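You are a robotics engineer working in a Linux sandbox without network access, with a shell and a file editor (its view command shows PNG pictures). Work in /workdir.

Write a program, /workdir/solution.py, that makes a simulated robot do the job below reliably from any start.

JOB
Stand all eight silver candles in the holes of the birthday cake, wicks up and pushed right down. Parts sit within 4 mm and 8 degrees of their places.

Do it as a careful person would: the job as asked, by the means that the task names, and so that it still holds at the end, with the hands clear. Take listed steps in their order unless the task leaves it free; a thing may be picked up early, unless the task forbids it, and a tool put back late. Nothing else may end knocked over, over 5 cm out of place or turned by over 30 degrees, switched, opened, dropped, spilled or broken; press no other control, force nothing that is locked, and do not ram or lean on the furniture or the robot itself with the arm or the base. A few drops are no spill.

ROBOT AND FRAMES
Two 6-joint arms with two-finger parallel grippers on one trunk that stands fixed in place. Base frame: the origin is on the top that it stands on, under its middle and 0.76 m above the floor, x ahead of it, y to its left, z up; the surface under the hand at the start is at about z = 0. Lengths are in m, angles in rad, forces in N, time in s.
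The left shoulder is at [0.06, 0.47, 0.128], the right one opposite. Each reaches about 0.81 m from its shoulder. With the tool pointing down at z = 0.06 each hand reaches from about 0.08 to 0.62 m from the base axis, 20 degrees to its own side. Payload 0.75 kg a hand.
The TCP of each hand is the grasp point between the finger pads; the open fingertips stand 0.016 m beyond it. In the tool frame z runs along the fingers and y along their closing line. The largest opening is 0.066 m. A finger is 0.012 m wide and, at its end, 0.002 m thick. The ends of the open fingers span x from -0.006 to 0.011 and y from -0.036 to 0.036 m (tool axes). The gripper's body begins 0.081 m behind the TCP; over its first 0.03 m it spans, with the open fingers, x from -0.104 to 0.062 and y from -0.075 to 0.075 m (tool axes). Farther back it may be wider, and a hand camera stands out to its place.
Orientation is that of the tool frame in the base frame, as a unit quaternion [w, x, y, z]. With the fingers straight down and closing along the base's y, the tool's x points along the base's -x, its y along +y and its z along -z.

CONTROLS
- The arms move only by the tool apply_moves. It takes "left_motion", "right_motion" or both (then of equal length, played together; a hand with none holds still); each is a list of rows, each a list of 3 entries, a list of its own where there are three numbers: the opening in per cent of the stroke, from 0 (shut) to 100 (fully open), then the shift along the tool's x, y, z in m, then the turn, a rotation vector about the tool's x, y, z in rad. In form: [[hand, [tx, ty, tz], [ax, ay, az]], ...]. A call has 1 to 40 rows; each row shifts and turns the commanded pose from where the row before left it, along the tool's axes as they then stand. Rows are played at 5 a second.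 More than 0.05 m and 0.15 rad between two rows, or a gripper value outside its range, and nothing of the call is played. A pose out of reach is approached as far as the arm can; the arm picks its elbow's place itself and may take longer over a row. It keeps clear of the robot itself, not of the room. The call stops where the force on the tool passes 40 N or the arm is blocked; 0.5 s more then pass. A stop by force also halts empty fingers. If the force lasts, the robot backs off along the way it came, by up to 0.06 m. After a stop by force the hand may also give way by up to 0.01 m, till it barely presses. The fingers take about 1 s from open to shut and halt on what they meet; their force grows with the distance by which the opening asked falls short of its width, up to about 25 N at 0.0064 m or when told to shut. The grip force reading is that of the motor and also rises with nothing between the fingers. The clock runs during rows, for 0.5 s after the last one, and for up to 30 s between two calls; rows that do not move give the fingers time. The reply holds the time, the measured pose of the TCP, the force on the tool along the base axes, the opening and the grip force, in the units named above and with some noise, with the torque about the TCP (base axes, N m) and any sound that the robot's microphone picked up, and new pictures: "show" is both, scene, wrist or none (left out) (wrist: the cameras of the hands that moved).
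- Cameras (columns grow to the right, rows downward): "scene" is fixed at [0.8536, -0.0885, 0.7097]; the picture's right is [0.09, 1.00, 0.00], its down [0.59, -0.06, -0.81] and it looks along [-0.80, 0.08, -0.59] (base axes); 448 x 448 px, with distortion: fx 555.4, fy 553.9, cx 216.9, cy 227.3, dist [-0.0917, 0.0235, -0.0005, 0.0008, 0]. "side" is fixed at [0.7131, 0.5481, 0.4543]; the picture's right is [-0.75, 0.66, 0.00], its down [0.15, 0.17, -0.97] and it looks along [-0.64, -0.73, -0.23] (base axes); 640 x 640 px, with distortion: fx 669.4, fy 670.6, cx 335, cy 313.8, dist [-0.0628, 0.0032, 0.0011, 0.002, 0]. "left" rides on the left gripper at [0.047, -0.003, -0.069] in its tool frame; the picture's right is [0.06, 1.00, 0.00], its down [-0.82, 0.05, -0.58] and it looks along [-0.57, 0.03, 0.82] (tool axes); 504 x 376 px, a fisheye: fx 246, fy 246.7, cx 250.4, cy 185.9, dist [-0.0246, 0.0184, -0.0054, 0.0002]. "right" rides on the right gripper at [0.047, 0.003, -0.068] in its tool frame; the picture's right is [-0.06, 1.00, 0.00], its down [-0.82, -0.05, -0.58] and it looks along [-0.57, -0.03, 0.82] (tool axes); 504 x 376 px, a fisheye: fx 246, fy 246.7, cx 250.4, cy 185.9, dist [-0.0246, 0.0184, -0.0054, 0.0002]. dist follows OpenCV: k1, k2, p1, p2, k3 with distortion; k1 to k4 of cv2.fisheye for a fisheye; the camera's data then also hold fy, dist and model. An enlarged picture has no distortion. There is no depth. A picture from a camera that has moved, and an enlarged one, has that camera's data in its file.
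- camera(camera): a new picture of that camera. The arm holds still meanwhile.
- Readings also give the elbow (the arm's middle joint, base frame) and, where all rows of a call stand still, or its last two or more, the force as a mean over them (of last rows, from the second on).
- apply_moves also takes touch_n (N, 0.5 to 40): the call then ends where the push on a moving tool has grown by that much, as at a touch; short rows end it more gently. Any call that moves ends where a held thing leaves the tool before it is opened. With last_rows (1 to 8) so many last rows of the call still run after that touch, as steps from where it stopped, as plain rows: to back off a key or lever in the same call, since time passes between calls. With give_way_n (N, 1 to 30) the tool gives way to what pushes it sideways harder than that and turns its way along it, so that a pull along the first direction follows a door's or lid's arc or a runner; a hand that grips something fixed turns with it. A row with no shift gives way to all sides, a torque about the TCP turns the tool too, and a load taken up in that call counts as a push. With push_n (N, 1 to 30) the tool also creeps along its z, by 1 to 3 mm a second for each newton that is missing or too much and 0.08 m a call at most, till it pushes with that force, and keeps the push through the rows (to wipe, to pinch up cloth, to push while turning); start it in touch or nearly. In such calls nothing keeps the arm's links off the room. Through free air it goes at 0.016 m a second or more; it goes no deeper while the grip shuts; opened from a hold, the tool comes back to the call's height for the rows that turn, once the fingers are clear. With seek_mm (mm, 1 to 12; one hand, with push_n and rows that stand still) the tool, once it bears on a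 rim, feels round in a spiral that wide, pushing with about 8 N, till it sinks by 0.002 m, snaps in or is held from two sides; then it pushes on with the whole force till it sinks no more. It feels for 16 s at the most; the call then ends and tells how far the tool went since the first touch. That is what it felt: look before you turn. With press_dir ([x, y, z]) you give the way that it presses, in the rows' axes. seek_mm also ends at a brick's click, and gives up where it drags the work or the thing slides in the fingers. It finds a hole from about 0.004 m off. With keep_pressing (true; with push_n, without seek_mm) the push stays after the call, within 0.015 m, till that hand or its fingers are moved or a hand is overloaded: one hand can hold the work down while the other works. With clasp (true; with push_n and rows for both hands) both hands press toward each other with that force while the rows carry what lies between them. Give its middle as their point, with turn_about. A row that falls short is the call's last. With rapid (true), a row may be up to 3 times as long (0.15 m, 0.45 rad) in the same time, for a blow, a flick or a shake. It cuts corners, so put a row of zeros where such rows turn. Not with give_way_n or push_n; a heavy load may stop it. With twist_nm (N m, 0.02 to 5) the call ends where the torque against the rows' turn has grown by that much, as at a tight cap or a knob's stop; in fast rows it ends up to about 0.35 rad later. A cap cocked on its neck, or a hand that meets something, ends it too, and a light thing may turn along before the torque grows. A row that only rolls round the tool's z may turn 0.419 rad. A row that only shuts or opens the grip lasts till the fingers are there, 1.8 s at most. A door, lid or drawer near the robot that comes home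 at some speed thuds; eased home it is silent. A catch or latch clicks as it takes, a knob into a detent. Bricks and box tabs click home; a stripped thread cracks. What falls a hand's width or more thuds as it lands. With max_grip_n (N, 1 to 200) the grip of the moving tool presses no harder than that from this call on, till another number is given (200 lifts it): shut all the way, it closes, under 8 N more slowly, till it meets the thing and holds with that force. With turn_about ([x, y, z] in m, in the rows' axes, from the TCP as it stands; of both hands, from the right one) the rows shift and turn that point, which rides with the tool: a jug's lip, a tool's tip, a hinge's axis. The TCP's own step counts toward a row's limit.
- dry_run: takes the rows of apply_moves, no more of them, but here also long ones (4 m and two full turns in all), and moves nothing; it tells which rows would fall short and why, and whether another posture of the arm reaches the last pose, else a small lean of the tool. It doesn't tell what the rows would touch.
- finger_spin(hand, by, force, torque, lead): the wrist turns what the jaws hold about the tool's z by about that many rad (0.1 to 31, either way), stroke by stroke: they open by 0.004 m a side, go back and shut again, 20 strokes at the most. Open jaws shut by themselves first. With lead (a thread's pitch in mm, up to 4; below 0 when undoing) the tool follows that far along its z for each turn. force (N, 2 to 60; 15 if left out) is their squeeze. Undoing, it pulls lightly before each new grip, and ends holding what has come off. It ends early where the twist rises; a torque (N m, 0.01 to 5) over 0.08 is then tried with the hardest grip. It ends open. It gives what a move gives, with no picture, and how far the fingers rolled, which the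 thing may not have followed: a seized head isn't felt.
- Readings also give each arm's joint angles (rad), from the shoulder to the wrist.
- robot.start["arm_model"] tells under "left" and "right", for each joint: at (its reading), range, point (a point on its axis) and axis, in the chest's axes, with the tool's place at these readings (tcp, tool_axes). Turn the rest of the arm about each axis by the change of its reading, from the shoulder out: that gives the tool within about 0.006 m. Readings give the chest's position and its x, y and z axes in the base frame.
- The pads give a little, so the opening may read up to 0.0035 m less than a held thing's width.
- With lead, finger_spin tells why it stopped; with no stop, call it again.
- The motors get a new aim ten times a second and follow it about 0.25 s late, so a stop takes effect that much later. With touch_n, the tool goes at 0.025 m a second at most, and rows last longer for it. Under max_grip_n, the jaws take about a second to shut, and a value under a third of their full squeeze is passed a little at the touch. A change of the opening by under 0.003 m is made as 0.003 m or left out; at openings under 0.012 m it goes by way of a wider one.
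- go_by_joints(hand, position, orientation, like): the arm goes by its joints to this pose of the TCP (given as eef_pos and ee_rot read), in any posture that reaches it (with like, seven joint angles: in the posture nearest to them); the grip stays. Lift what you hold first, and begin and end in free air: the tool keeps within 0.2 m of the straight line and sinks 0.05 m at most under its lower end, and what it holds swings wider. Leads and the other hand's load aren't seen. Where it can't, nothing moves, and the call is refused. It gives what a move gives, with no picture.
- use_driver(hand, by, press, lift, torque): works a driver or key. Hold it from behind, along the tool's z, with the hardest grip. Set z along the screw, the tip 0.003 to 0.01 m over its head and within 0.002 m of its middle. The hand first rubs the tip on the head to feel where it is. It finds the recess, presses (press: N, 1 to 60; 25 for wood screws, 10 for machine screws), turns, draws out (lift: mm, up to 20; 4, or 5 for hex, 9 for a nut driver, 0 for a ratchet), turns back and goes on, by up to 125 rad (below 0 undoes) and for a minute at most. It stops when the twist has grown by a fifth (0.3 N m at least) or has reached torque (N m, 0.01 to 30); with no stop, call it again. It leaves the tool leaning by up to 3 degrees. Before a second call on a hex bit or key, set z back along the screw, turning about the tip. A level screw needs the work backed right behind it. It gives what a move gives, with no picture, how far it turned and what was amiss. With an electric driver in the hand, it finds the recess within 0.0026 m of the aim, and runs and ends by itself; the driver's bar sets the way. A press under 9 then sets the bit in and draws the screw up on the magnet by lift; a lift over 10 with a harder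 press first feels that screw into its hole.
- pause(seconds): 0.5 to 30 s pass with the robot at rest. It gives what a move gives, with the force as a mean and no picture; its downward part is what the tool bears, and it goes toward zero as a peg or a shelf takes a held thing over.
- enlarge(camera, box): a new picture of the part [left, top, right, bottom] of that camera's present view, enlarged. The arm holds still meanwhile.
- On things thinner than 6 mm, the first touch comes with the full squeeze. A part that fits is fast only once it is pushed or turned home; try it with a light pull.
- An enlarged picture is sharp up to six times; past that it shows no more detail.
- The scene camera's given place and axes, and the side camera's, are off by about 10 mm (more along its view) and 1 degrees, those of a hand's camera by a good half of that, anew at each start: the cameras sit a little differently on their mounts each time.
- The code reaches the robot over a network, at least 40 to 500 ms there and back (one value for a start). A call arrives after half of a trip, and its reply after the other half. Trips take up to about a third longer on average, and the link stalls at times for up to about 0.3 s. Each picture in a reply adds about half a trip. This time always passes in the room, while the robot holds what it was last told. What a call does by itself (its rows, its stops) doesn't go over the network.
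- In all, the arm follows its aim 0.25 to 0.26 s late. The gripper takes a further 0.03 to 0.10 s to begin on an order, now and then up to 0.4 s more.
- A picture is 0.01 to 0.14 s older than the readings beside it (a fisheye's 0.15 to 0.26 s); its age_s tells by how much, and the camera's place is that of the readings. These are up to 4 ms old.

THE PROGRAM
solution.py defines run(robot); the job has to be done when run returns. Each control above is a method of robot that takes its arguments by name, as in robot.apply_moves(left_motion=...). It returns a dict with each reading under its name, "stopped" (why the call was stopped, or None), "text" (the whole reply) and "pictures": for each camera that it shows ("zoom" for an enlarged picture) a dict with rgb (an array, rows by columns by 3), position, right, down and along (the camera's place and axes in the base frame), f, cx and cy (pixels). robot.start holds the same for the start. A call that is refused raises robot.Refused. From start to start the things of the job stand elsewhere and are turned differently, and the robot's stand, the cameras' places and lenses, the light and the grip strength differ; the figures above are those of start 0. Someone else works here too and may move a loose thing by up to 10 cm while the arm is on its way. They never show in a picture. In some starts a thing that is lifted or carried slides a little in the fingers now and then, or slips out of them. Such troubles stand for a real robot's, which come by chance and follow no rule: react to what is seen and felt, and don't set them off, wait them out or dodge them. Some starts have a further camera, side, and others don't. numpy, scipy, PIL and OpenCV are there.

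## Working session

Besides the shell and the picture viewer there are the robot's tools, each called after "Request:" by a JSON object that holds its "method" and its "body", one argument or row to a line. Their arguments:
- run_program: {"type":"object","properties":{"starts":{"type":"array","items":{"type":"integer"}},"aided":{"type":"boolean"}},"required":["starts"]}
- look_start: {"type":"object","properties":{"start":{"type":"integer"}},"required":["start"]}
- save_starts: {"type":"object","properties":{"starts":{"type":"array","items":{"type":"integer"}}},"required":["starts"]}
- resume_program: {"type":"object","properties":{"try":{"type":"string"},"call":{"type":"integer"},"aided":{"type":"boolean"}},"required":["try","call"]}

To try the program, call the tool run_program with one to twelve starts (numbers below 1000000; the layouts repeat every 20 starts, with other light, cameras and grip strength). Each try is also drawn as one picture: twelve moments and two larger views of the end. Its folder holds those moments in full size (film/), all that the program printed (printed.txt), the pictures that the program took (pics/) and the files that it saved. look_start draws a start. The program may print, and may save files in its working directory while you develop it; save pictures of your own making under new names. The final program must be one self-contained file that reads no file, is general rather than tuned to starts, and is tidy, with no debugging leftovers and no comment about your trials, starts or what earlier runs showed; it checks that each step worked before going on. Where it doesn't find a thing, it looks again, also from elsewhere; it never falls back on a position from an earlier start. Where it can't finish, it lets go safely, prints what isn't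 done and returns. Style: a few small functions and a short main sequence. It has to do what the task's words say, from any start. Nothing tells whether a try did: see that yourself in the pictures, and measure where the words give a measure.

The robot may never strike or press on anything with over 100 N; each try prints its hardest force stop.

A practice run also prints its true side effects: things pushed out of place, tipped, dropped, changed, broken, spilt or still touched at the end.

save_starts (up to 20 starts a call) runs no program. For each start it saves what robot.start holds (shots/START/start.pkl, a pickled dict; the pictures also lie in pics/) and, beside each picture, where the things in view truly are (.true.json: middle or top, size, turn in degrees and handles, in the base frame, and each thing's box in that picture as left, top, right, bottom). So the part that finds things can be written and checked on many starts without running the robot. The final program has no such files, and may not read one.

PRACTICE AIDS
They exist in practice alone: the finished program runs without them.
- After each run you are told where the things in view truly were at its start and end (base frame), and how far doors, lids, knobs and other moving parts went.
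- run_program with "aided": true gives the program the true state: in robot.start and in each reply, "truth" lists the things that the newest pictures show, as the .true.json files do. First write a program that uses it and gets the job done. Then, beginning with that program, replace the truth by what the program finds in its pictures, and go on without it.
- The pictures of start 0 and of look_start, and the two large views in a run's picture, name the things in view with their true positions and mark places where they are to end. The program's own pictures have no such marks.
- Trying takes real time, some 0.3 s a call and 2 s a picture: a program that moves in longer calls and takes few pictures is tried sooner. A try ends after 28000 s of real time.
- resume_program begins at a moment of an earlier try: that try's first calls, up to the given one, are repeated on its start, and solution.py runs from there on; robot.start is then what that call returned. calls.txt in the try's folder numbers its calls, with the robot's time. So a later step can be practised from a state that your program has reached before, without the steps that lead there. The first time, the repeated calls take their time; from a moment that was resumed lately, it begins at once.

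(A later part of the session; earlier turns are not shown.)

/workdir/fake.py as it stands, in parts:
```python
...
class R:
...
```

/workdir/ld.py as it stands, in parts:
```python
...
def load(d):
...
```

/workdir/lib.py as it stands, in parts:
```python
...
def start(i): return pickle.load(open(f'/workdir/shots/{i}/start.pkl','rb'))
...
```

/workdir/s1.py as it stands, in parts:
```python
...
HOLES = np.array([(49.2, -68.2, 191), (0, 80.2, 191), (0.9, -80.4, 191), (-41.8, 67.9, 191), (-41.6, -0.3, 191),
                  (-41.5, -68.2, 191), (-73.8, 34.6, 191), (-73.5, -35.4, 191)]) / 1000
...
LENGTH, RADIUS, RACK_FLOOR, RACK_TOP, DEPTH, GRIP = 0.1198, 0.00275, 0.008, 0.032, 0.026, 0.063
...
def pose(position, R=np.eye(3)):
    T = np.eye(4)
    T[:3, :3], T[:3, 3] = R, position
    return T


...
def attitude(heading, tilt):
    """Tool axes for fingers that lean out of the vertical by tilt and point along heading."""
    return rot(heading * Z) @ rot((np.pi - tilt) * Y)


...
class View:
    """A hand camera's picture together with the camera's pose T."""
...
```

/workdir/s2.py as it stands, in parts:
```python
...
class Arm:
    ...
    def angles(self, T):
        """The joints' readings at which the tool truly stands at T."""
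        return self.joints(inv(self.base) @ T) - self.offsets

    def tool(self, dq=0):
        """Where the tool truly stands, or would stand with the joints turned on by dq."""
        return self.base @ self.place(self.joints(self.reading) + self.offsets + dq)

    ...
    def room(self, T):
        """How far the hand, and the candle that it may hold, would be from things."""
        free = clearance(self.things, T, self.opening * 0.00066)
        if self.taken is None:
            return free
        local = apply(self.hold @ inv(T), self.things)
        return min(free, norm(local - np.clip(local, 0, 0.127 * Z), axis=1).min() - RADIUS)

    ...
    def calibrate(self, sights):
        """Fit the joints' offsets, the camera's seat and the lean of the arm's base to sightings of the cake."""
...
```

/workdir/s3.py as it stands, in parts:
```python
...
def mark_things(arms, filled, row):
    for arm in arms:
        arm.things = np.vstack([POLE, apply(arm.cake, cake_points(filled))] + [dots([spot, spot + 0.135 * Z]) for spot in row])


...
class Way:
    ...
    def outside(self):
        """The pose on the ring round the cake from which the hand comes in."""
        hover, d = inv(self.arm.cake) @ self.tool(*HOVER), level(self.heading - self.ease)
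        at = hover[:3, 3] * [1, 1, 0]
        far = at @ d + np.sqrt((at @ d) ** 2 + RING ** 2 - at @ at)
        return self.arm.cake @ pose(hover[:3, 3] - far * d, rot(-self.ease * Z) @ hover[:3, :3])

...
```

```bash
cd /workdir && cat s4.py base.py flow.py solution.py rep.py
```

```text
REST = {"right": pose([0.27, -0.22, 0.34], attitude(0.4, 0.6)), "left": pose([0.33, 0.4, 0.36], attitude(-0.5, 0.5))}
LOOKOUTS = {"right": [pose([0.33, y, 0.38], attitude(0.45, 0.4)) for y in (-0.2, -0.11, -0.3)],
            "left": [pose([0.33, y, 0.36], attitude(-0.45, 0.55)) for y in (0.06, 0.15)]}
TOURS = {"right": [(10, 25, 0.15, 0.36), (-5, 45, 0.16, 0.31), (15, 50, 0.16, 0.28), (40, 35, 0.15, 0.34), (75, 30, 0.16, 0.34), (75, 50, 0.18, 0.30)],
         "left": [(-35, 50, 0.2, 0.31), (-60, 35, 0.21, 0.33), (-70, 52, 0.2, 0.31), (-90, 50, 0.21, 0.31)]}
SURVEY = [pose(p, attitude(*np.radians(a))) for p, a in (((0.33, -0.33, 0.34), (95, 28)), ((0.33, -0.15, 0.37), (95, 25)),
                                                         ((0.16, -0.25, 0.32), (15, 15)), ((0.17, -0.28, 0.26), (70, 35)))]


def note(*args, **kw):
    pass


def sight(arm):
    """Search for the cake and take a close picture of it; gives the arm's reading and the camera's pose in the cake's frame."""
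    arm.pause()
    wide = arm.look()
    score, seen = find_cake(wide)
    if score < 5:
        return []
    view = arm.look(apply(wide.T @ inv(seen), PEARLS))
    view.T = match_pearls(*white_spots(view), seen, 0.01)[1]
    score = fit_pearls(view, 0.02)
    note("sight", view, side=arm.side, score=score)
    return [(arm.reading, view.T)] if score > 9 else []


def learn(arm):
    """Find the cake and look at it from several sides to learn the errors of the arm and its camera."""
    for lookout in LOOKOUTS[arm.side] * 2:
        arm.go(lookout)
        sights = sight(arm)
        if not sights:
            continue
        arm.calibrate(sights)
        mark_things([arm], HOLES, [])
        for heading, tilt, distance, height in TOURS[arm.side]:
            T = pose(arm.cake[:3, 3] - distance * level(np.radians(heading)) + height * Z, attitude(*np.radians([heading, tilt])))
            if arm.reaches(T):
                arm.go(T)
                sights += sight(arm)
        misfit = arm.calibrate(sights)
        note("learn", side=arm.side, n=len(sights), misfit=misfit, cake=arm.cake[:3, 3])
        if len(sights) > 2 and misfit < 0.9:
            return arm.go(REST[arm.side])
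    raise Trouble(f"the {arm.side} camera did not find the cake")


def survey(hand, count):
    """The places of the candles that stand in the rack, from right to left."""
    views = []
    hand.grip(0.066)
    for T in SURVEY:
        if hand.room(T) > 0.02:
            hand.go(T)
            hand.pause()
            views.append(hand.look())
    hand.go(REST["right"])
    row, scores = find_row(views, count)
    note("survey", *views, first=row[0], last=row[-1], scores=scores)
    return list(row[scores > 0.7])


def spot_candle(views, spot, reach):
    """The place near spot where the views show a candle standing in the rack."""
    grid = spot + np.stack([*np.mgrid[-reach:reach:41j, -reach:reach:41j], np.zeros((41, 41))], -1).reshape(-1, 3)
    scores = np.array([outline(view, grid + np.arange(0.04, 0.11, 0.002)[:, None, None] * Z, Z).mean(0) for view in views])
    best = scores.sum(0).argmax()
    note("above", *views, gap=grid[best] - spot, scores=scores[:, best], at=grid[best])
    if scores[:, best].min() < 0.3:
        raise Trouble("a candle is not where it stood")
    return grid[best]


def fetch(hand, hole, spot):
    """Take a candle from the rack, with the fingers leaning as they will have to over its hole."""
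    for tilt in np.radians([55, 62]):
        hand.hold = pose(GRIP * Z, attitude(0, tilt))
        way, room = plan_place(hand, hole)
        if room > 0.008:
            break
    if room <= 0:
        raise Trouble("a hole is out of reach")
    aside, above, before, grasp = plan_pick(hand, spot, way)
    hand.grip(0.025)
    hand.go(shifted(aside, 0.04 * Z))
    views = []
    for T in (aside, above):
        hand.go(T)
        views.append(hand.look())
    found = spot_candle(views, spot, 0.012)
    hand.settle(shifted(before, found - spot), 0.002)
    found = spot_candle([views[0], hand.look()], found, 0.006)
    hand.settle(shifted(grasp, found - spot))
    note("grasp", gap=(hand.tool() - grasp)[:3, 3] - found + spot)
    hand.grip(0)
    hand.pause()
    hand.taken = pose(found + RACK_FLOOR * Z, rot(bearing(grasp[:3, 2]) * Z))
    hand.hold = inv(hand.taken) @ hand.tool()
    hand.slide(shifted(hand.tool(), 0.03 * Z))
    hand.glide(line(hand.tool(), shifted(grasp, found - spot + 0.14 * Z)), 0.03)
    glance(hand)


def put_back(hand):
    """Stand the held candle where it was taken from."""
    home, back = hand.taken @ hand.hold, -0.04 * hand.taken[:3, 0]
    hand.go(shifted(home, 0.14 * Z))
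    hand.settle(shifted(home, 0.03 * Z), 0.0008)
    hand.slide(shifted(home, 0.006 * Z))
    hand.grip(0.025)
    hand.taken = None
    hand.slide(shifted(home, back), shifted(home, back + 0.14 * Z))


def glance(hand):
    """Make sure on the hand's own camera that it holds a candle, and allow for one that has slid down."""
    view, candle = hand.look(), hand.candle()
    foot, axis, scores = measure([view], candle[:3, 3], candle[:3, 2], (0.015, 0.05), (0.003, 0.001))
    slide, match = find_top(view, foot, axis, 0.025)
    note("glance", view, scores=np.array(scores), slide=slide * 1000, match=match, foot=foot, axis=axis)
    if match > 0.65 and slide < -0.005:
        hand.hold = shifted(hand.hold, -slide * Z)
    if match < 0.65 and scores[0] < 0.45:
        hand.taken = None
        raise Trouble("the hand is empty")


def track_cake(arm, zoom):
    """Correct an arm's idea of the cake's pose on a new picture of the pearls; gives the picture, posed in the cake's frame."""
    view = arm.look(apply(arm.cake, PEARLS) if zoom else None)
    camera = view.T
    view.T = match_pearls(*white_spots(view), inv(arm.cake) @ camera, 0.002)[1]
    score = fit_pearls(view, 0.002)
    note("track", view, side=arm.side, score=score, moved=apply(camera @ inv(view.T), 0.19 * Z) - apply(arm.cake, 0.19 * Z))
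    if zoom and score < 7:
        raise Trouble("the cake is not where it stood")
    if score > 3:
        arm.cake = camera @ inv(view.T)
    view.T = inv(arm.cake) @ camera
    return view


def inspect(hand, watcher, hole):
    """Measure the held candle with both cameras and correct the hold; gives the candle's pose in the cake's frame."""
    hand.pause()
    candle, views = inv(hand.cake) @ hand.candle(), []
    for arm in (watcher, hand):
        wide = track_cake(arm, arm is watcher)
        views.append(arm.look(apply(arm.cake @ candle, [-0.015 * Z, 0.055 * Z])))
        views[-1].T = inv(arm.cake) @ views[-1].T
    tool = inv(hand.cake) @ hand.tool()
    hand.pause()
    hand.cake, candle = hand.tool() @ inv(tool), tool @ inv(hand.hold)
    span = max(0.005, hole[2] + 0.004 - candle[2, 3]), hand.hold[2, 3] - 0.013
    foot, axis, scores = measure(views, candle[:3, 3], candle[:3, 2], span)
    slide, match = find_top(wide, foot, axis, 0.02)
    foot, rest = foot + slide * axis * (match > 0.65), (0, 0)
    if foot[2] > hole[2] + 0.004:
        rest = find_foot(views, foot, axis, 0.0025 if match > 0.65 else 0.012)
        foot = foot + rest[0] * axis
    note("measure", *views, match=match, rest=rest[0] * 1e3, gap=foot - candle[:3, 3], axis=axis, scores=np.array(scores), foot=foot - hole, hole=hole)
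    if min(scores) < 0.35:
        raise Trouble("the held candle does not show")
    candle = pose(foot, rot(np.cross(candle[:3, 2], axis)) @ candle[:3, :3])
    hand.hold = inv(candle) @ tool
    return candle


def lower(hand, way, stages):
    """Steer the held candle's foot down through some stages, never up again."""
    def height():
        return 1000 * (apply(inv(hand.cake), hand.candle()[:3, 3]) - way.hole)[2]
    for lean, back, up in stages:
        for k in range(3):
            hand.steer(way.candle(lean, back, min(up, height())))
            if height() < up + (1 if up < 0 else 3):
                break
        note("stage", at=rot(-way.heading * Z) @ (hand.candle() - way.candle(lean, back, up))[:3, 3], k=k)


def dip(hand, watcher, way):
    """Bring the held candle's foot a few millimetres into the hole."""
    for _ in range(3):
        inspect(hand, watcher, way.hole)
        if way.room() < 0:
            raise Trouble("the candle has turned in the fingers")
        for stages in (DIP, DIP[-1:]):
            lower(hand, way, stages)
            candle = inspect(hand, watcher, way.hole)
            depth = way.hole[2] - candle[2, 3]
            miss = candle[:3, 3] + depth * candle[:3, 2] - way.hole
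            note("dip", depth=depth * 1000, miss=miss, hole=way.hole)
            if norm(miss) > 0.0018:
                break
            if depth > 0.0022:
                return
        hand.slide(shifted(hand.tool(), 0.012 * Z), way.tool(*HOVER))
    raise Trouble("a candle would not go into its hole")


def seat(hand, way):
    """Lower the candle down its hole, let go, and see by the height of its tip that it is right down; else push it."""
    stages = SINK
    for _ in range(3):
        for stage in stages:
            hand.glide([way.tool(*stage)])
        hand.grip(0.01)
        hand.taken = None
        hand.slide(way.tool(*BACKED))
        view = track_cake(hand, False)
        high, match = find_top(view, way.hole - DEPTH * Z, Z, 0.02)
        note("standing", view, high=high * 1000, match=match)
        if match > 0.65 and high < 0.0015:
            return
        hand.slide(way.tool(*SINK[-1]))
        hand.grip(0)
        stages = [(0, 0, -27)]
    hand.grip(0.01)
    raise Trouble("a candle is not right down")


def plant(hand, watcher, hole, filled, attempt):
    """Stand the held candle in a hole while the other hand's camera watches, from elsewhere at each attempt."""
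    way, room = plan_place(hand, hole)
    if room <= 0:
        raise Trouble("a hole is out of reach")
    hand.go(way.outside())
    lookouts = plan_watch(watcher, way, filled)
    watcher.go(lookouts[3 * attempt % len(lookouts)])
    watcher.pause()
    track_cake(watcher, True)
    glance(hand)
    try:
        hand.slide(way.tool(*HOVER))
        dip(hand, watcher, way)
        seat(hand, way)
    finally:
        hand.slide(way.tool(*(BACKED if hand.taken is None else HOVER)), way.outside())
    watcher.go(REST["left"])


def draw_back(hand, watcher):
    """Bring both hands clear of everything."""
    watcher.go(REST["left"])
    hand.slide(shifted(hand.tool(), max(0, 0.21 - hand.tool()[2, 3]) * Z))
    hand.go(REST["right"])


def start_afresh(hand, watcher):
    """After trouble: draw back, find the cake again and make sure of the held candle."""
    draw_back(hand, watcher)
    before = watcher.cake
    learn(watcher)
    hand.cake = watcher.cake @ inv(before) @ hand.cake
    if hand.taken is not None:
        glance(hand)


def fill(hand, watcher, hole, filled, row):
    """Get a candle into one hole; row lists the places of those that are left in the rack."""
    for attempt in range(5):
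        try:
            if attempt:
                start_afresh(hand, watcher)
            if attempt == 3 and hand.taken is not None:
                put_back(hand)
            if hand.taken is None:
                if attempt or not row:
                    row[:] = survey(hand, len(HOLES) - len(filled))
                if not row:
                    raise Trouble("no candle is left in the rack")
                mark_things([hand, watcher], filled, row[1:])
                fetch(hand, hole, row.pop(0))
            mark_things([hand, watcher], filled, row)
            plant(hand, watcher, hole, filled, attempt)
            return filled.append(hole)
        except Trouble as trouble:
            note("trouble", what=str(trouble))
            print("Trouble:", trouble)


def run(robot):
    hand, watcher, filled, row = Arm(robot, "right"), Arm(robot, "left"), [], []
    try:
        draw_back(hand, watcher)
        for arm in (watcher, hand):
            arm.grip(0)
            learn(arm)
        for hole in HOLES:
            note("hole", name="HGFEDCBA"[len(filled)])
            fill(hand, watcher, hole, filled, row)
        if hand.taken is not None:
            put_back(hand)
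        draw_back(hand, watcher)
    except (Trouble, robot.Refused) as trouble:
        print("Stopped:", trouble)
    if len(filled) < len(HOLES):
        print(f"Not done: {len(HOLES) - len(filled)} of the {len(HOLES)} candles are not standing in the cake.")
import pickle
exec(''.join(open('/workdir/s%d.py'%i).read() for i in (1,2,3,4)))
np.set_printoptions(precision=2,suppress=True,linewidth=200)
LOG=[]; QUIET=False
def note(tag,*views,**kw):
    LOG.append((tag,[{k:(v if k!='rgb' else cv2.imencode('.png',v)[1]) for k,v in w.__dict__.items() if k!='light'} for w in views],kw))
    MM=('gap','moved','foot','at','miss','first','last','cake')
    if not QUIET: print(tag,*['%s=%s'%(k,np.round(v*1e3,1) if k in MM else np.round(np.degrees(v),2) if k in('axis','turned','q','aim') else v if isinstance(v,str) else np.round(v,2)) for k,v in kw.items() if k!='hole'])
def dump(): pickle.dump(LOG,open('log.pkl','wb'))
def save(*arms,**kw): pickle.dump(([{k:v for k,v in a.__dict__.items() if k not in('robot','lens')} for a in arms],kw),open('state.pkl','wb'))
def restore(robot,d,aims=None):
    arms,kw=pickle.load(open(f'/workdir/runs/{d}/state.pkl','rb')); out=[]
    for a in arms:
        A=Arm.__new__(Arm); A.__dict__.update(a); A.robot=robot; A.note(robot.start); A.aim=A.reading; out.append(A)
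        A.lens=View(robot.camera(camera=A.side)['pictures'][A.side])
    return out,kw
from base import *
import base, traceback
def run(robot):
  base.QUIET=True
  try: base.run(robot)
  except Exception: traceback.print_exc(limit=-3)
  finally: dump()
import sys
sys.path.insert(0,'/workdir')
from flow import *
import pickle,sys,glob,numpy as np
np.set_printoptions(precision=1,suppress=True,linewidth=200)
for d in sum([sorted(glob.glob(f'runs/{a}*')) for a in sys.argv[1:]],[]):
    out=d[5:]+':'
    for tag,v,kw in pickle.load(open(f'{d}/log.pkl','rb')):
        if tag=='hole': out+=' | '+kw['name']
        if tag=='dip': out+=' %.1f/%.1f'%(kw['depth'],np.linalg.norm(kw['miss'])*1e3)
        if tag=='glance' and (abs(kw['slide'])>4.5 or kw['match']<.7): out+=' slide%.0f(%.2f)'%(kw['slide'],kw['match'])
        if tag=='measure' and (np.linalg.norm(kw['gap'])>.006 or min(kw['scores'])<.45 or kw['match']<.7): out+=' GAP%s%s(%.2f)'%(kw['gap']*1e3,np.round(kw['scores']*100),kw['match'])
        if tag=='track' and kw['score']<5: out+=' LOST-%s(%.1f)'%(kw['side'],kw['score'])
        if tag=='above' and (np.linalg.norm(kw['gap'])>.006 or min(kw['scores'])<.4): out+=' RACK%s%s'%(kw['gap'][:2]*1e3,np.round(kw['scores']*100))
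        if tag=='learn' and kw['misfit']>.8: out+=' misfit%.1f'%kw['misfit']
        if tag=='trouble': out+=' TROUBLE(%s)'%kw['what']
    print(out)
```

Request:
{"method": "run_program", "body": {
  "starts": [33,34,35,36]
}}

```text
start 33: the program ran to its end; ended at 932 s after 479 calls; force stops 0; side effects: none; picture: runs/033_start33/film.png
truly, at the start (base frame, m): silver birthday candle middle [0.222, 0.095, 0.072], turned 179.0 degrees; silver birthday candle middle [0.221, 0.053, 0.072], turned 179.0 degrees; silver birthday candle middle [0.22, 0.011, 0.072], turned 179.0 degrees; silver birthday candle middle [0.219, -0.031, 0.072], turned 179.0 degrees; silver birthday candle middle [0.218, -0.073, 0.072], turned 179.0 degrees; silver birthday candle middle [0.217, -0.115, 0.072], turned 179.0 degrees; silver birthday candle middle [0.216, -0.157, 0.072], turned 179.0 degrees; silver birthday candle middle [0.215, -0.199, 0.072], turned 179.0 degrees; pearl cake pick middle [0.496, -0.188, 0.242], turned -90.0 degrees; chocolate birthday cake middle [0.47, -0.12, 0.157], turned 0.0 degrees; pearl cake pick middle [0.496, -0.04, 0.237], turned 90.0 degrees; greeting card middle [0.501, 0.47, 0.074], turned -85.0 degrees; pearl cake pick middle [0.561, -0.116, 0.252], turned 0.0 degrees; black mobile phone middle [0.29, 0.39, 0.005], turned -80.0 degrees; phone side button middle [0.324, 0.358, 0.005], slid to -0.0 (shut 0.0, open 0.001); glass cake stand middle [0.47, -0.12, 0.053], turned 180.0 degrees
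truly, at the end (base frame, m): silver birthday candle middle [0.398, -0.155, 0.229], turned 147.0 degrees; silver birthday candle middle [0.397, -0.085, 0.229], turned 154.0 degrees; silver birthday candle middle [0.43, -0.188, 0.229], turned 167.0 degrees; silver birthday candle middle [0.429, -0.12, 0.229], turned 170.0 degrees; silver birthday candle middle [0.43, -0.052, 0.229], turned -176.0 degrees; silver birthday candle middle [0.472, -0.201, 0.229], turned 174.0 degrees; silver birthday candle middle [0.472, -0.041, 0.229], turned 178.0 degrees; silver birthday candle middle [0.519, -0.188, 0.229], turned 179.0 degrees; pearl cake pick middle [0.507, -0.187, 0.241], turned -79.0 degrees; chocolate birthday cake middle [0.47, -0.12, 0.157], turned 0.0 degrees; pearl cake pick middle [0.561, -0.123, 0.252], turned -11.0 degrees; pearl cake pick middle [0.508, -0.041, 0.236], turned 79.0 degrees; greeting card middle [0.501, 0.47, 0.074], turned -85.0 degrees; lighter safety slide middle [0.285, -0.33, 0.011], slid to -0.0 (shut 0.0, open 0.008); glass cake stand middle [0.47, -0.12, 0.053], turned 180.0 degrees; black mobile phone middle [0.29, 0.39, 0.005], turned -80.0 degrees
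truly, parts that move: phone side button slides from 0 (shut) to 1 (open) mm: -0 at the start, -0 to -0 on the way, -0 at the end; lighter safety slide slides from 0 (shut) to 8 (open) mm: -0 at the start, -0 to -0 on the way, -0 at the end; lighter trigger slides from 0 (shut) to 7 (open) mm: -0 at the start, -0 to -0 on the way, -0 at the end; candle box lid turns from 0 (shut) to 170 (open) degrees: -0 at the start, -0 to -0 on the way, -0 at the end; camera shutter button slides from 0 (shut) to 2 (open) mm: -0 at the start, -0 to -0 on the way, -0 at the end; camera power button slides from 0 (shut) to 2 (open) mm: -0 at the start, -0 to -0 on the way, -0 at the end; camera battery flap turns from 0 (shut) to 110 (open) degrees: 0 at the start, 0 to 0 on the way, 0 at the end

start 34: the program ran to its end; ended at 919 s after 498 calls; force stops 0; side effects: none; picture: runs/033_start34/film.png
truly, at the start (base frame, m): silver birthday candle middle [0.253, 0.096, 0.072], turned 160.0 degrees; silver birthday candle middle [0.238, 0.056, 0.072], turned 160.0 degrees; silver birthday candle middle [0.224, 0.017, 0.072], turned 160.0 degrees; silver birthday candle middle [0.209, -0.023, 0.072], turned 160.0 degrees; silver birthday candle middle [0.194, -0.062, 0.072], turned 160.0 degrees; silver birthday candle middle [0.18, -0.101, 0.072], turned 160.0 degrees; silver birthday candle middle [0.165, -0.141, 0.072], turned 160.0 degrees; silver birthday candle middle [0.151, -0.18, 0.072], turned 160.0 degrees; pearl cake pick middle [0.496, -0.138, 0.242], turned -90.0 degrees; chocolate birthday cake middle [0.47, -0.07, 0.157], turned 0.0 degrees; pearl cake pick middle [0.561, -0.066, 0.252], turned 0.0 degrees; pearl cake pick middle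 [0.496, 0.01, 0.237], turned 90.0 degrees; greeting card middle [0.501, 0.52, 0.074], turned -85.0 degrees; glass cake stand middle [0.47, -0.07, 0.053], turned 180.0 degrees; black mobile phone middle [0.29, 0.44, 0.005], turned -80.0 degrees; phone side button middle [0.324, 0.408, 0.005], slid to -0.0 (shut 0.0, open 0.001)
truly, at the end (base frame, m): silver birthday candle middle [0.398, -0.105, 0.229], turned 148.0 degrees; silver birthday candle middle [0.397, -0.035, 0.229], turned 143.0 degrees; silver birthday candle middle [0.429, -0.138, 0.229], turned 136.0 degrees; silver birthday candle middle [0.43, -0.071, 0.229], turned 150.0 degrees; silver birthday candle middle [0.43, -0.002, 0.229], turned 169.0 degrees; silver birthday candle middle [0.471, -0.15, 0.229], turned 161.0 degrees; silver birthday candle middle [0.472, 0.01, 0.229], turned 169.0 degrees; silver birthday candle middle [0.519, -0.138, 0.229], turned 126.0 degrees; pearl cake pick middle [0.506, -0.137, 0.241], turned -79.0 degrees; chocolate birthday cake middle [0.47, -0.07, 0.157], turned 0.0 degrees; lighter safety slide middle [0.285, -0.28, 0.011], slid to -0.0 (shut 0.0, open 0.008); greeting card middle [0.501, 0.52, 0.074], turned -85.0 degrees; pearl cake pick middle [0.561, -0.073, 0.252], turned -10.0 degrees; red candle lighter middle [0.305, -0.304, 0.011], turned 20.0 degrees; lighter trigger middle [0.289, -0.314, 0.011], slid to -0.0 (shut 0.0, open 0.007); phone side button middle [0.324, 0.408, 0.005], slid to -0.0 (shut 0.0, open 0.001)
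truly, parts that move: phone side button slides from 0 (shut) to 1 (open) mm: -0 at the start, -0 to -0 on the way, -0 at the end; lighter safety slide slides from 0 (shut) to 8 (open) mm: -0 at the start, -0 to -0 on the way, -0 at the end; lighter trigger slides from 0 (shut) to 7 (open) mm: -0 at the start, -0 to -0 on the way, -0 at the end; camera shutter button slides from 0 (shut) to 2 (open) mm: -0 at the start, -0 to -0 on the way, -0 at the end; camera power button slides from 0 (shut) to 2 (open) mm: -0 at the start, -0 to -0 on the way, -0 at the end; camera battery flap turns from 0 (shut) to 110 (open) degrees: 0 at the start, 0 to 0 on the way, 0 at the end; candle box lid turns from 0 (shut) to 170 (open) degrees: -0 at the start, -0 to -0 on the way, -0 at the end

start 35: the program ran to its end; ended at 1086 s after 521 calls; force stops 0; side effects: none; picture: runs/033_start35/film.png
truly, at the start (base frame, m): silver birthday candle middle [0.229, 0.114, 0.072], turned -179.0 degrees; silver birthday candle middle [0.23, 0.072, 0.072], turned -179.0 degrees; silver birthday candle middle [0.231, 0.03, 0.072], turned -179.0 degrees; silver birthday candle middle [0.232, -0.012, 0.072], turned -179.0 degrees; silver birthday candle middle [0.233, -0.054, 0.072], turned -179.0 degrees; silver birthday candle middle [0.234, -0.096, 0.072], turned -179.0 degrees; silver birthday candle middle [0.235, -0.138, 0.072], turned -179.0 degrees; silver birthday candle middle [0.236, -0.18, 0.072], turned -179.0 degrees; pearl cake pick middle [0.496, -0.188, 0.242], turned -90.0 degrees; chocolate birthday cake middle [0.47, -0.12, 0.157], turned 0.0 degrees; pearl cake pick middle [0.496, -0.04, 0.237], turned 90.0 degrees; pearl cake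 pick middle [0.561, -0.116, 0.252], turned 0.0 degrees; greeting card middle [0.501, 0.47, 0.074], turned -85.0 degrees; glass cake stand middle [0.47, -0.12, 0.053], turned 180.0 degrees; black mobile phone middle [0.29, 0.39, 0.005], turned -80.0 degrees; phone side button middle [0.324, 0.358, 0.005], slid to -0.0 (shut 0.0, open 0.001)
truly, at the end (base frame, m): silver birthday candle middle [0.398, -0.155, 0.229], turned 152.0 degrees; silver birthday candle middle [0.398, -0.085, 0.229], turned 154.0 degrees; silver birthday candle middle [0.43, -0.188, 0.229], turned 167.0 degrees; silver birthday candle middle [0.43, -0.121, 0.229], turned 171.0 degrees; silver birthday candle middle [0.43, -0.052, 0.229], turned 173.0 degrees; silver birthday candle middle [0.471, -0.201, 0.229], turned -176.0 degrees; silver birthday candle middle [0.472, -0.041, 0.229], turned -176.0 degrees; silver birthday candle middle [0.52, -0.189, 0.229], turned -162.0 degrees; pearl cake pick middle [0.507, -0.187, 0.241], turned -79.0 degrees; chocolate birthday cake middle [0.47, -0.12, 0.157], turned 0.0 degrees; pearl cake pick middle [0.561, -0.121, 0.252], turned -8.0 degrees; pearl cake pick middle [0.508, -0.041, 0.236], turned 79.0 degrees; greeting card middle [0.501, 0.47, 0.074], turned -85.0 degrees; lighter safety slide middle [0.285, -0.33, 0.011], slid to -0.0 (shut 0.0, open 0.008); glass cake stand middle [0.47, -0.12, 0.053], turned 180.0 degrees; red candle lighter middle [0.305, -0.354, 0.011], turned 20.0 degrees
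truly, parts that move: phone side button slides from 0 (shut) to 1 (open) mm: -0 at the start, -0 to -0 on the way, -0 at the end; lighter safety slide slides from 0 (shut) to 8 (open) mm: -0 at the start, -0 to -0 on the way, -0 at the end; lighter trigger slides from 0 (shut) to 7 (open) mm: -0 at the start, -0 to -0 on the way, -0 at the end; camera shutter button slides from 0 (shut) to 2 (open) mm: -0 at the start, -0 to -0 on the way, -0 at the end; camera power button slides from 0 (shut) to 2 (open) mm: -0 at the start, -0 to -0 on the way, -0 at the end; camera battery flap turns from 0 (shut) to 110 (open) degrees: 0 at the start, 0 to 0 on the way, 0 at the end; candle box lid turns from 0 (shut) to 170 (open) degrees: -0 at the start, -0 to -0 on the way, -0 at the end

start 36: the program ran to its end; ended at 1371 s after 600 calls; force stops 0; side effects: none; picture: runs/033_start36/film.png
truly, at the start (base frame, m): silver birthday candle middle [0.204, 0.186, 0.072], turned 179.0 degrees; silver birthday candle middle [0.203, 0.144, 0.072], turned 179.0 degrees; silver birthday candle middle [0.202, 0.102, 0.072], turned 179.0 degrees; silver birthday candle middle [0.202, 0.06, 0.072], turned 179.0 degrees; silver birthday candle middle [0.201, 0.018, 0.072], turned 179.0 degrees; silver birthday candle middle [0.2, -0.024, 0.072], turned 179.0 degrees; silver birthday candle middle [0.2, -0.066, 0.072], turned 179.0 degrees; silver birthday candle middle [0.199, -0.108, 0.072], turned 179.0 degrees; blue flip cap middle [0.172, -0.621, 0.197], turned to 170.0 degrees (shut 0.0, open 170.0); camera power button middle [0.242, -0.448, 0.06], slid to -0.0 (shut 0.0, open 0.002); camera shutter button middle [0.218, -0.441, 0.06],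 slid to -0.0 (shut 0.0, open 0.002); blue shaker lid middle [0.124, -0.629, 0.179], turned 180.0 degrees; pearl cake pick middle [0.496, 0.011, 0.237], turned 90.0 degrees; camera lens middle [0.262, -0.459, 0.029], slid to 0.0 (shut 0.0, open 0.018); black compact camera middle [0.25, -0.45, 0.03], turned -15.0 degrees; camera battery flap middle [0.2, -0.437, 0.029], turned to 0.0 degrees (shut 0.0, open 110.0)
truly, at the end (base frame, m): silver birthday candle middle [0.397, -0.105, 0.229], turned 135.0 degrees; silver birthday candle middle [0.398, -0.035, 0.229], turned 136.0 degrees; silver birthday candle middle [0.429, -0.138, 0.229], turned 147.0 degrees; silver birthday candle middle [0.43, -0.07, 0.229], turned 151.0 degrees; silver birthday candle middle [0.43, -0.003, 0.229], turned 168.0 degrees; silver birthday candle middle [0.471, -0.151, 0.229], turned 176.0 degrees; silver birthday candle middle [0.472, 0.009, 0.229], turned 180.0 degrees; silver birthday candle middle [0.199, -0.111, 0.072], turned 179.0 degrees; pearl cake pick middle [0.498, -0.138, 0.242], turned -88.0 degrees; chocolate birthday cake middle [0.47, -0.07, 0.157], turned 0.0 degrees; lighter safety slide middle [0.285, -0.28, 0.011], slid to -0.0 (shut 0.0, open 0.008); red candle lighter middle [0.305, -0.304, 0.011], turned 20.0 degrees; lighter trigger middle [0.29, -0.313, 0.011], slid to -0.0 (shut 0.0, open 0.007); greeting card middle [0.501, 0.52, 0.074], turned -85.0 degrees; pearl cake pick middle [0.561, -0.067, 0.252], turned -1.0 degrees; black mobile phone middle [0.29, 0.44, 0.005], turned -80.0 degrees
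truly, parts that move: blue flip cap turns from 0 (shut) to 170 (open) degrees: 170 at the start, 170 to 170 on the way, 170 at the end; camera power button slides from 0 (shut) to 2 (open) mm: -0 at the start, -0 to -0 on the way, -0 at the end; camera shutter button slides from 0 (shut) to 2 (open) mm: -0 at the start, -0 to -0 on the way, -0 at the end; camera lens slides from 0 (shut) to 18 (open) mm: 0 at the start, 0 to 0 on the way, 0 at the end; camera battery flap turns from 0 (shut) to 110 (open) degrees: 0 at the start, 0 to 0 on the way, 0 at the end; lighter safety slide slides from 0 (shut) to 8 (open) mm: -0 at the start, -0 to -0 on the way, -0 at the end; lighter trigger slides from 0 (shut) to 7 (open) mm: -0 at the start, -0 to -0 on the way, -0 at the end; phone side button slides from 0 (shut) to 1 (open) mm: -0 at the start, -0 to -0 on the way, -0 at the end
Trouble: a hole is out of reach
Trouble: a hole is out of reach
Trouble: a hole is out of reach
Trouble: a hole is out of reach
Trouble: a hole is out of reach
Not done: 1 of the 8 candles are not standing in the cake.
```

```bash
cd /workdir && python rep.py 033 && python - <<'E'
import pickle,numpy as np
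np.set_printoptions(precision=3,suppress=True,linewidth=200)
for s in (33,34,35,36):
    L=pickle.load(open(f'runs/033_start{s}/log.pkl','rb'))
    print(s)
    n=0
    for tag,v,kw in L:
        if tag in('learn','trouble') or (tag=='way' and n<(14 if s==36 else 3)):
            print('  ',tag,kw); n+=tag=='way'
E
```

```text
033_start33: | H LOST-right(4.0) 4.8/0.9 | G 5.3/0.6 | F 4.1/0.6 | E 2.9/0.5 | D 3.4/0.5 | C 4.1/0.1 | B 5.1/0.8 | A 5.3/0.6
033_start34: | H 4.9/0.2 | G 6.0/0.7 | F 2.9/0.4 | E 5.0/0.9 | D 3.9/0.7 | C GAP[  6.6 -10.7  -2.9][54. 67.](0.55) GAP[-3.   9.6  2.4][67. 63.](0.90) -0.4/10.3 4.2/0.3 | B 3.8/0.7 | A 4.7/0.5
033_start35: | H LOST-right(4.8) 8.0/0.6 | G 4.0/0.6 | F GAP[-1.6  4.2  0.5][55. 63.](0.60) GAP[-0.8 -6.3  0.1][60. 57.](0.91) -0.6/5.5 5.0/0.5 | E GAP[ 2.6  0.9 -8.2][62. 61.](0.66) GAP[-1.2 -0.4  7.1][63. 58.](0.89) -3.1/2.9 GAP[ 0.3 -0.1 -0.1][60. 64.](0.64) 4.2/0.8 | D 4.3/0.8 | C 5.4/0.9 | B 3.7/0.7 | A 4.3/0.6
033_start36: | H TROUBLE(a hole is out of reach) TROUBLE(a hole is out of reach) TROUBLE(a hole is out of reach) TROUBLE(a hole is out of reach) TROUBLE(a hole is out of reach) | H 5.0/0.7 | G slide5(0.87) slide5(0.88) 3.4/0.5 | F 2.9/0.5 | E 3.9/0.6 | D 3.8/0.2 | C slide-3(0.64) 3.8/0.9 | B slide25(0.44) 3.6/0.5
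33
   learn {'side': 'left', 'n': 4, 'misfit': np.float64(0.2595718884999125), 'cake': array([ 0.467, -0.136, -0.   ])}
   learn {'side': 'right', 'n': 7, 'misfit': np.float64(0.5337656285129356), 'cake': array([ 0.464, -0.116,  0.   ])}
   way {'room': np.float64(5.930212354457259), 'angles': array([115.   ,  22.918])}
   way {'room': np.float64(5.930212354457259), 'angles': array([115.   ,  22.918])}
   way {'room': np.float64(6.757310836075864), 'angles': array([115.   ,  22.918])}
34
   learn {'side': 'left', 'n': 5, 'misfit': np.float64(0.3570309406081191), 'cake': array([ 0.46 , -0.075,  0.   ])}
   learn {'side': 'right', 'n': 7, 'misfit': np.float64(0.5628678829993335), 'cake': array([ 0.489, -0.093,  0.   ])}
   way {'room': np.float64(-0.6433607165734307), 'angles': array([52.,  0.])}
   way {'room': np.float64(3.835678004799864), 'angles': array([112.   ,  22.918])}
   way {'room': np.float64(3.963023149634232), 'angles': array([112.   ,  22.918])}
35
   learn {'side': 'left', 'n': 5, 'misfit': np.float64(0.3461713367812026), 'cake': array([ 0.466, -0.122,  0.   ])}
   learn {'side': 'right', 'n': 7, 'misfit': np.float64(0.37644399570458725), 'cake': array([ 0.475, -0.122, -0.   ])}
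   way {'room': np.float64(3.835678004799864), 'angles': array([112.   ,  22.918])}
   way {'room': np.float64(5.930212354457315), 'angles': array([115.   ,  22.918])}
   way {'room': np.float64(6.8553741422330265), 'angles': array([115.   ,  22.918])}
36
   learn {'side': 'left', 'n': 4, 'misfit': np.float64(0.2540472566085083), 'cake': array([ 0.469, -0.073,  0.   ])}
   learn {'side': 'right', 'n': 7, 'misfit': np.float64(0.5878026243266297), 'cake': array([ 0.476, -0.065, -0.   ])}
   way {'room': np.float64(-0.6433607165733206), 'angles': array([52.,  0.])}
   way {'room': np.float64(-0.6433607165733206), 'angles': array([52.,  0.])}
   trouble {'what': 'a hole is out of reach'}
   learn {'side': 'left', 'n': 5, 'misfit': np.float64(0.3312537684935718), 'cake': array([ 0.468, -0.073,  0.   ])}
   way {'room': np.float64(-0.6433607165732859), 'angles': array([52.,  0.])}
   way {'room': np.float64(-0.6433607165732859), 'angles': array([52.,  0.])}
   trouble {'what': 'a hole is out of reach'}
   learn {'side': 'left', 'n': 5, 'misfit': np.float64(0.49782633344310884), 'cake': array([ 0.468, -0.072,  0.   ])}
   way {'room': np.float64(-0.6433607165733397), 'angles': array([52.,  0.])}
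   way {'room': np.float64(-0.6433607165733397), 'angles': array([52.,  0.])}
   trouble {'what': 'a hole is out of reach'}
   learn {'side': 'left', 'n': 3, 'misfit': np.float64(0.28322181711041733), 'cake': array([ 0.468, -0.071,  0.   ])}
   way {'room': np.float64(-0.6433607165732954), 'angles': array([52.,  0.])}
   way {'room': np.float64(-0.6433607165733033), 'angles': array([52.,  0.])}
   trouble {'what': 'a hole is out of reach'}
   learn {'side': 'left', 'n': 5, 'misfit': np.float64(0.35786867119299187), 'cake': array([ 0.469, -0.073,  0.   ])}
   way {'room': np.float64(-0.6433607165733171), 'angles': array([52.,  0.])}
   way {'room': np.float64(-0.6433607165733171), 'angles': array([52.,  0.])}
   trouble {'what': 'a hole is out of reach'}
   way {'room': 16.0, 'angles': array([16.,  0.])}
   way {'room': 16.0, 'angles': array([16.,  0.])}
   way {'room': 16.0, 'angles': array([16.,  0.])}
   way {'room': 16.0, 'angles': array([16.,  0.])}
```

```bash
cd /workdir && cat fake.py t19.py lib.py ld.py && ls runs/033_start36 runs/033_start36/pics | head -30 && head -30 runs/033_start36/calls.txt
```

```text
# kinematic dry run: no pictures
import sys
import base
from base import *
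from lib import start, truth
class R:
    def __init__(s,i):
        s.start=start(i); s.T={}; s.n=0; s.rows=0
        for side in('left','right'):
            w,*xyz=s.start[side+'_ee_rot']; s.T[side]=pose(s.start[side+'_eef_pos'],Rotation.from_quat([*xyz,w]).as_matrix())
        s.trace=[]
    def reply(s):
        r={'stopped':None}
        for side,T in s.T.items():
            r[side+'_eef_pos']=T[:3,3]; r[side+'_ee_rot']=np.roll(Rotation.from_matrix(T[:3,:3]).as_quat(),1)
        return r
    def apply_moves(s,**kw):
        s.n+=1
        for side in s.T:
            for g,t,a in kw.get(side+'_motion',[]):
                assert norm(t)<=.05 and norm(a)<=.15,(t,a)
                s.T[side]=s.T[side]@pose(t,rot(a)); s.trace.append((side,g,s.T[side])); s.rows+=1
        return s.reply()
    def pause(s,seconds): return s.reply()
from fake import *
base.QUIET=True
R.Refused=KeyError
for i in map(int,sys.argv[1:]):
    r=R(i); T=[t for t in truth(i) if 'size' in t]
    y=max(t['centre'][1] for t in T if 'pearl' in t['name'])-0.0805
    row=np.array(sorted([t['centre'] for t in T if 'silver' in t['name']],key=lambda c:c[1]))*[1,1,0]
    cake=pose([0.47,y,0])
    base.sight=lambda arm: [(arm.reading,inv(cake)@arm.reading@arm.mount)]
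    Arm.look=lambda s,around=None: None
    base.find_row=lambda v,c:(row[8-c:],np.ones(c))
    base.spot_candle=lambda v,spot,reach:spot
    base.glance=lambda h:0
    base.track_cake=lambda *a:0
    base.find_top=lambda *a:(0,1)
    base.inspect=lambda hand,w,hole: pose(hole-.004*Z)
    out=[]
    def note(tag,*v,**kw):
        if tag=='hole': out.append('|'+kw['name'])
        if tag=='way' and kw['room']<15: out.append('way%.0f'%kw['room'])
        if tag=='plan': out.append('%d(%.0f)'%(round(kw['heading']),kw['room']))
        if tag=='go' and (kw['bows']>40 or kw['room']<15): out.append('GO-%s:%d/%d/%d'%(kw['side'],kw['room'],kw['enough'],kw['bows']))
    base.note=note
    base.run(r)
    print(i,r.n,r.rows,*out,flush=True)
import numpy as np, cv2, json, pickle
def project(p, P):
    P=np.asarray(P,float); sh=P.shape[:-1]
    d=P.reshape(-1,3)-np.asarray(p['position'])
    x=d@np.asarray(p['right']); y=d@np.asarray(p['down']); z=d@np.asarray(p['along'])
    k=p.get('dist'); fy=p.get('fy',p['f'])
    if p.get('model')=='fisheye':
        r=np.hypot(x,y); th=np.arctan2(r,z); t2=th*th
        td=th*(1+t2*(k[0]+t2*(k[1]+t2*(k[2]+t2*k[3]))))
        s=td/np.maximum(r,1e-12); u=x*s; v=y*s
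    else:
        u=x/z; v=y/z
        if k is not None:
            r2=u*u+v*v; rad=1+r2*(k[0]+r2*(k[1]+r2*k[4]))
            u,v=u*rad+2*k[2]*u*v+k[3]*(r2+2*u*u), v*rad+k[2]*(r2+2*v*v)+2*k[3]*u*v
    return np.stack([u*p['f']+p['cx'],v*fy+p['cy']],-1).reshape(sh+(2,))
def rectify(p,c,z,half=0.13,res=0.0006):
    n=int(2*half/res); a=(np.arange(n)-n/2)*res
    X,Y=np.meshgrid(c[0]+a,c[1]+a,indexing='ij')
    uv=project(p,np.stack([X,Y,np.full_like(X,z)],-1)).astype(np.float32)
    return cv2.remap(p['rgb'],uv[...,0],uv[...,1],cv2.INTER_CUBIC)
def start(i): return pickle.load(open(f'/workdir/shots/{i}/start.pkl','rb'))
def truth(i):
    T={}
    for cam in ['scene','side','left','right']:
        try:
            for t in json.load(open(f'/workdir/shots/{i}/pics/000_{cam}.true.json'))['things']:
                T[(t['name'],tuple(t['centre']))]=t
        except FileNotFoundError: pass
    return list(T.values())
import pickle,cv2,numpy as np
_g={}; exec(open('/workdir/s1.py').read(),_g); View=_g['View']
def load(d):
    out=[]
    for tag,vs,kw in pickle.load(open(f'/workdir/runs/{d}/log.pkl','rb')):
        V=[]
        for s in vs:
            v=View.__new__(View); v.__dict__.update(s); v.rgb=cv2.imdecode(s['rgb'],1); v.light=np.sqrt(v.rgb.astype(np.float32)/255); V.append(v)
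        out.append((tag,V,kw))
    return out
runs/033_start36:
calls.txt
film
film.png
log.pkl
pics
printed.txt
solution.py

runs/033_start36/pics:
000_left.json
000_left.png
000_right.json
000_right.png
000_scene.json
000_scene.png
000_side.json
000_side.png
012_left.json
012_left.png
013_zoom.json
013_zoom.png
017_left.json
017_left.png
021_left.json
021_left.png
022_zoom.json
022_zoom.png
026_left.json
026_left.png
1 8.7 s apply_moves
2 11.4 s apply_moves
3 12.5 s apply_moves
4 19.7 s apply_moves
5 21.4 s apply_moves
6 30.1 s apply_moves
7 31.8 s apply_moves
8 33.0 s pause
9 33.3 s camera
10 33.8 s enlarge
11 39.9 s apply_moves
12 41.2 s pause
13 41.4 s camera
14 48.7 s apply_moves
15 50.0 s pause
16 50.2 s camera
17 50.7 s enlarge
18 56.2 s apply_moves
19 57.5 s pause
20 57.7 s camera
21 58.2 s enlarge
22 63.8 s apply_moves
23 65.0 s pause
24 65.2 s camera
25 65.7 s enlarge
26 74.4 s apply_moves
27 76.4 s apply_moves
28 81.7 s apply_moves
29 82.9 s pause
30 83.1 s camera
```

Request:
{"method": "save_starts", "body": {
  "starts": [36,34]
}}

```text
shots/36: start.pkl, pics/000_scene.true.json, pics/000_right.true.json, pics/000_left.true.json, pics/000_side.true.json
shots/34: start.pkl, pics/000_scene.true.json, pics/000_right.true.json, pics/000_left.true.json, pics/000_side.true.json
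```

```bash
cd /workdir && cat > rebuild.py <<'E'
from fake import *
import json,glob
from ld import load
base.QUIET=True
def rebuild(d,i,side='right'):
    arm=Arm(R(i),side); L=load(d)
    S=[(V[0],kw) for t,V,kw in L if t=='sight']
    Zs=sorted(glob.glob(f'runs/{d}/pics/*_zoom.json'))[:len(S)]
    sights=[];k=0
    for t,V,kw in L:
        if t=='sight':
            j=json.load(open(Zs[k]));k+=1; j['rgb']=V[0].rgb
            if kw['side']==side and kw['score']>9: sights.append((View(j).T@inv(arm.mount),V[0].T))
        if t=='learn' and kw['side']==side: break
    print('misfit',arm.calibrate(sights),np.degrees(arm.offsets),arm.cake[:3,3])
    return arm
if __name__=='__main__':
  for d,i in (('033_start36',36),('033_start34',34)):
    arm=rebuild(d,i); mark_things([arm],[],[])
    for tilt in (55,62,68):
        arm.hold=pose(GRIP*Z,attitude(0,np.radians(tilt)))
        for h in (106,109,112,115,118):
            w=Way(arm,HOLES[0],np.radians(h),0.4)
            P=[w.outside(),w.tool(*HOVER),w.tool(*SINK[-1]),w.tool(*BACKED)]
            Q=np.degrees([arm.angles(T) for T in P])
            print(tilt,h,'%.1f'%(w.room()*1e3),'bend',Q[:,2].round(),'q3',Q[:,3].round(),'q4',Q[:,4].round(),'q5',Q[:,5].round())
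E
python rebuild.py; python - <<'E'
import sys; sys.path.insert(0,'/workdir')
from lib import *
print(np.degrees(start(0)['arm_model']['right']['range']))
E
```

```text
misfit 0.5878026243266297 [ 0.    0.44 -0.56  1.6  -1.34 -0.49] [ 0.48 -0.07 -0.  ]
55 106 0.0 bend [76. 35. 31. 30.] q3 [73. 71. 53. 57.] q4 [81. 94. 93. 96.] q5 [-100.  -87.  -82.  -84.]
55 109 1.6 bend [71. 28. 24. 22.] q3 [72. 71. 54. 57.] q4 [ 85.  98.  97. 100.] q5 [-100.  -85.  -81.  -82.]
55 112 -1000.0 bend [66. 18. 15.  7.] q3 [71. 72. 55. 59.] q4 [ 88. 102. 102. 106.] q5 [-98. -81. -79. -77.]
55 115 -1000.0 bend [60.  1.  1.  1.] q3 [71. 75. 57. 60.] q4 [ 91. 106. 108. 110.] q5 [-97. -74. -75. -76.]
55 118 -1000.0 bend [53.  1.  1.  1.] q3 [70. 75. 57. 61.] q4 [ 94. 109. 110. 112.] q5 [-95. -75. -77. -77.]
62 106 0.0 bend [79. 40. 36. 35.] q3 [80. 78. 60. 63.] q4 [83. 93. 91. 94.] q5 [-106.  -91.  -87.  -88.]
62 109 1.6 bend [74. 33. 30. 28.] q3 [79. 78. 60. 64.] q4 [86. 97. 95. 98.] q5 [-104.  -89.  -86.  -86.]
62 112 -1000.0 bend [69. 25. 23. 18.] q3 [78. 78. 61. 65.] q4 [ 89. 100.  99. 103.] q5 [-103.  -86.  -84.  -83.]
62 115 -1000.0 bend [63. 13. 11.  1.] q3 [77. 80. 62. 67.] q4 [ 92. 104. 104. 109.] q5 [-101.  -80.  -80.  -76.]
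62 118 -1000.0 bend [56.  1.  1.  1.] q3 [77. 82. 64. 68.] q4 [ 95. 107. 109. 111.] q5 [-99. -75. -77. -77.]
68 106 0.0 bend [82. 43. 40. 39.] q3 [86. 84. 66. 69.] q4 [85. 93. 90. 94.] q5 [-110.  -95.  -91.  -91.]
68 109 1.6 bend [76. 37. 34. 32.] q3 [85. 84. 66. 69.] q4 [88. 97. 94. 97.] q5 [-108.  -92.  -89.  -89.]
68 112 3.8 bend [71. 30. 27. 24.] q3 [84. 84. 67. 70.] q4 [ 90. 100.  98. 101.] q5 [-107.  -89.  -88.  -86.]
68 115 -1000.0 bend [65. 20. 18.  9.] q3 [83. 85. 67. 72.] q4 [ 93. 103. 102. 106.] q5 [-104.  -85.  -85.  -80.]
68 118 -1000.0 bend [59.  1.  1.  1.] q3 [83. 88. 70. 73.] q4 [ 96. 106. 108. 110.] q5 [-102.  -75.  -77.  -77.]
misfit 0.5628678829993335 [ 0.    0.31  0.1  -7.63 -0.35  2.08] [ 0.49 -0.09  0.  ]
55 106 0.0 bend [78. 39. 36. 35.] q3 [82. 81. 63. 66.] q4 [81. 93. 91. 94.] q5 [-104.  -92.  -87.  -88.]
55 109 1.6 bend [73. 33. 30. 28.] q3 [81. 81. 63. 67.] q4 [84. 96. 95. 98.] q5 [-103.  -90.  -87.  -87.]
55 112 -1000.0 bend [67. 26. 24. 20.] q3 [81. 81. 64. 68.] q4 [ 87. 100.  99. 102.] q5 [-102.  -88.  -86.  -86.]
55 115 -1000.0 bend [62. 15. 15. -0.] q3 [80. 83. 65. 70.] q4 [ 91. 104. 103. 109.] q5 [-101.  -84.  -84.  -78.]
55 118 -1000.0 bend [56. -0. -0. -0.] q3 [80. 85. 67. 71.] q4 [ 94. 108. 109. 112.] q5 [-99. -77. -79. -80.]
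62 106 0.0 bend [81. 44. 40. 40.] q3 [89. 87. 70. 73.] q4 [83. 92. 89. 93.] q5 [-109.  -96.  -91.  -92.]
62 109 1.6 bend [76. 38. 35. 33.] q3 [88. 87. 70. 73.] q4 [86. 96. 93. 97.] q5 [-108.  -94.  -91.  -91.]
62 112 3.8 bend [70. 31. 29. 26.] q3 [88. 88. 70. 74.] q4 [ 89.  99.  97. 101.] q5 [-107.  -92.  -90.  -89.]
62 115 -1000.0 bend [65. 23. 22. 15.] q3 [87. 89. 71. 75.] q4 [ 92. 103. 101. 105.] q5 [-105.  -88.  -88.  -86.]
62 118 -1000.0 bend [59.  8. 10. -0.] q3 [87. 91. 73. 78.] q4 [ 95. 106. 106. 110.] q5 [-103.  -81.  -84.  -79.]
68 106 0.0 bend [83. 47. 44. 43.] q3 [95. 93. 76. 79.] q4 [85. 93. 89. 92.] q5 [-113.  -99.  -95.  -96.]
68 109 1.6 bend [78. 41. 39. 37.] q3 [94. 93. 76. 79.] q4 [88. 96. 92. 96.] q5 [-112.  -97.  -94.  -94.]
68 112 3.8 bend [73. 35. 33. 30.] q3 [93. 93. 76. 79.] q4 [ 90.  99.  96. 100.] q5 [-110.  -95.  -93.  -92.]
68 115 -1000.0 bend [67. 27. 26. 21.] q3 [93. 94. 77. 80.] q4 [ 93. 102. 100. 104.] q5 [-108.  -91.  -91.  -89.]
68 118 -1000.0 bend [61. 17. 17. -0.] q3 [92. 95. 77. 83.] q4 [ 96. 105. 104. 109.] q5 [-106.  -86.  -88.  -79.]
[[-175.00021824  175.00021824]
 [-103.99986123   69.9999727 ]
 [   0.            0.        ]
 [   2.00019566  178.00022526]
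 [-175.00021824  175.00021824]
 [-105.00024554  125.99972169]
 [-175.00021824  175.00021824]]
```

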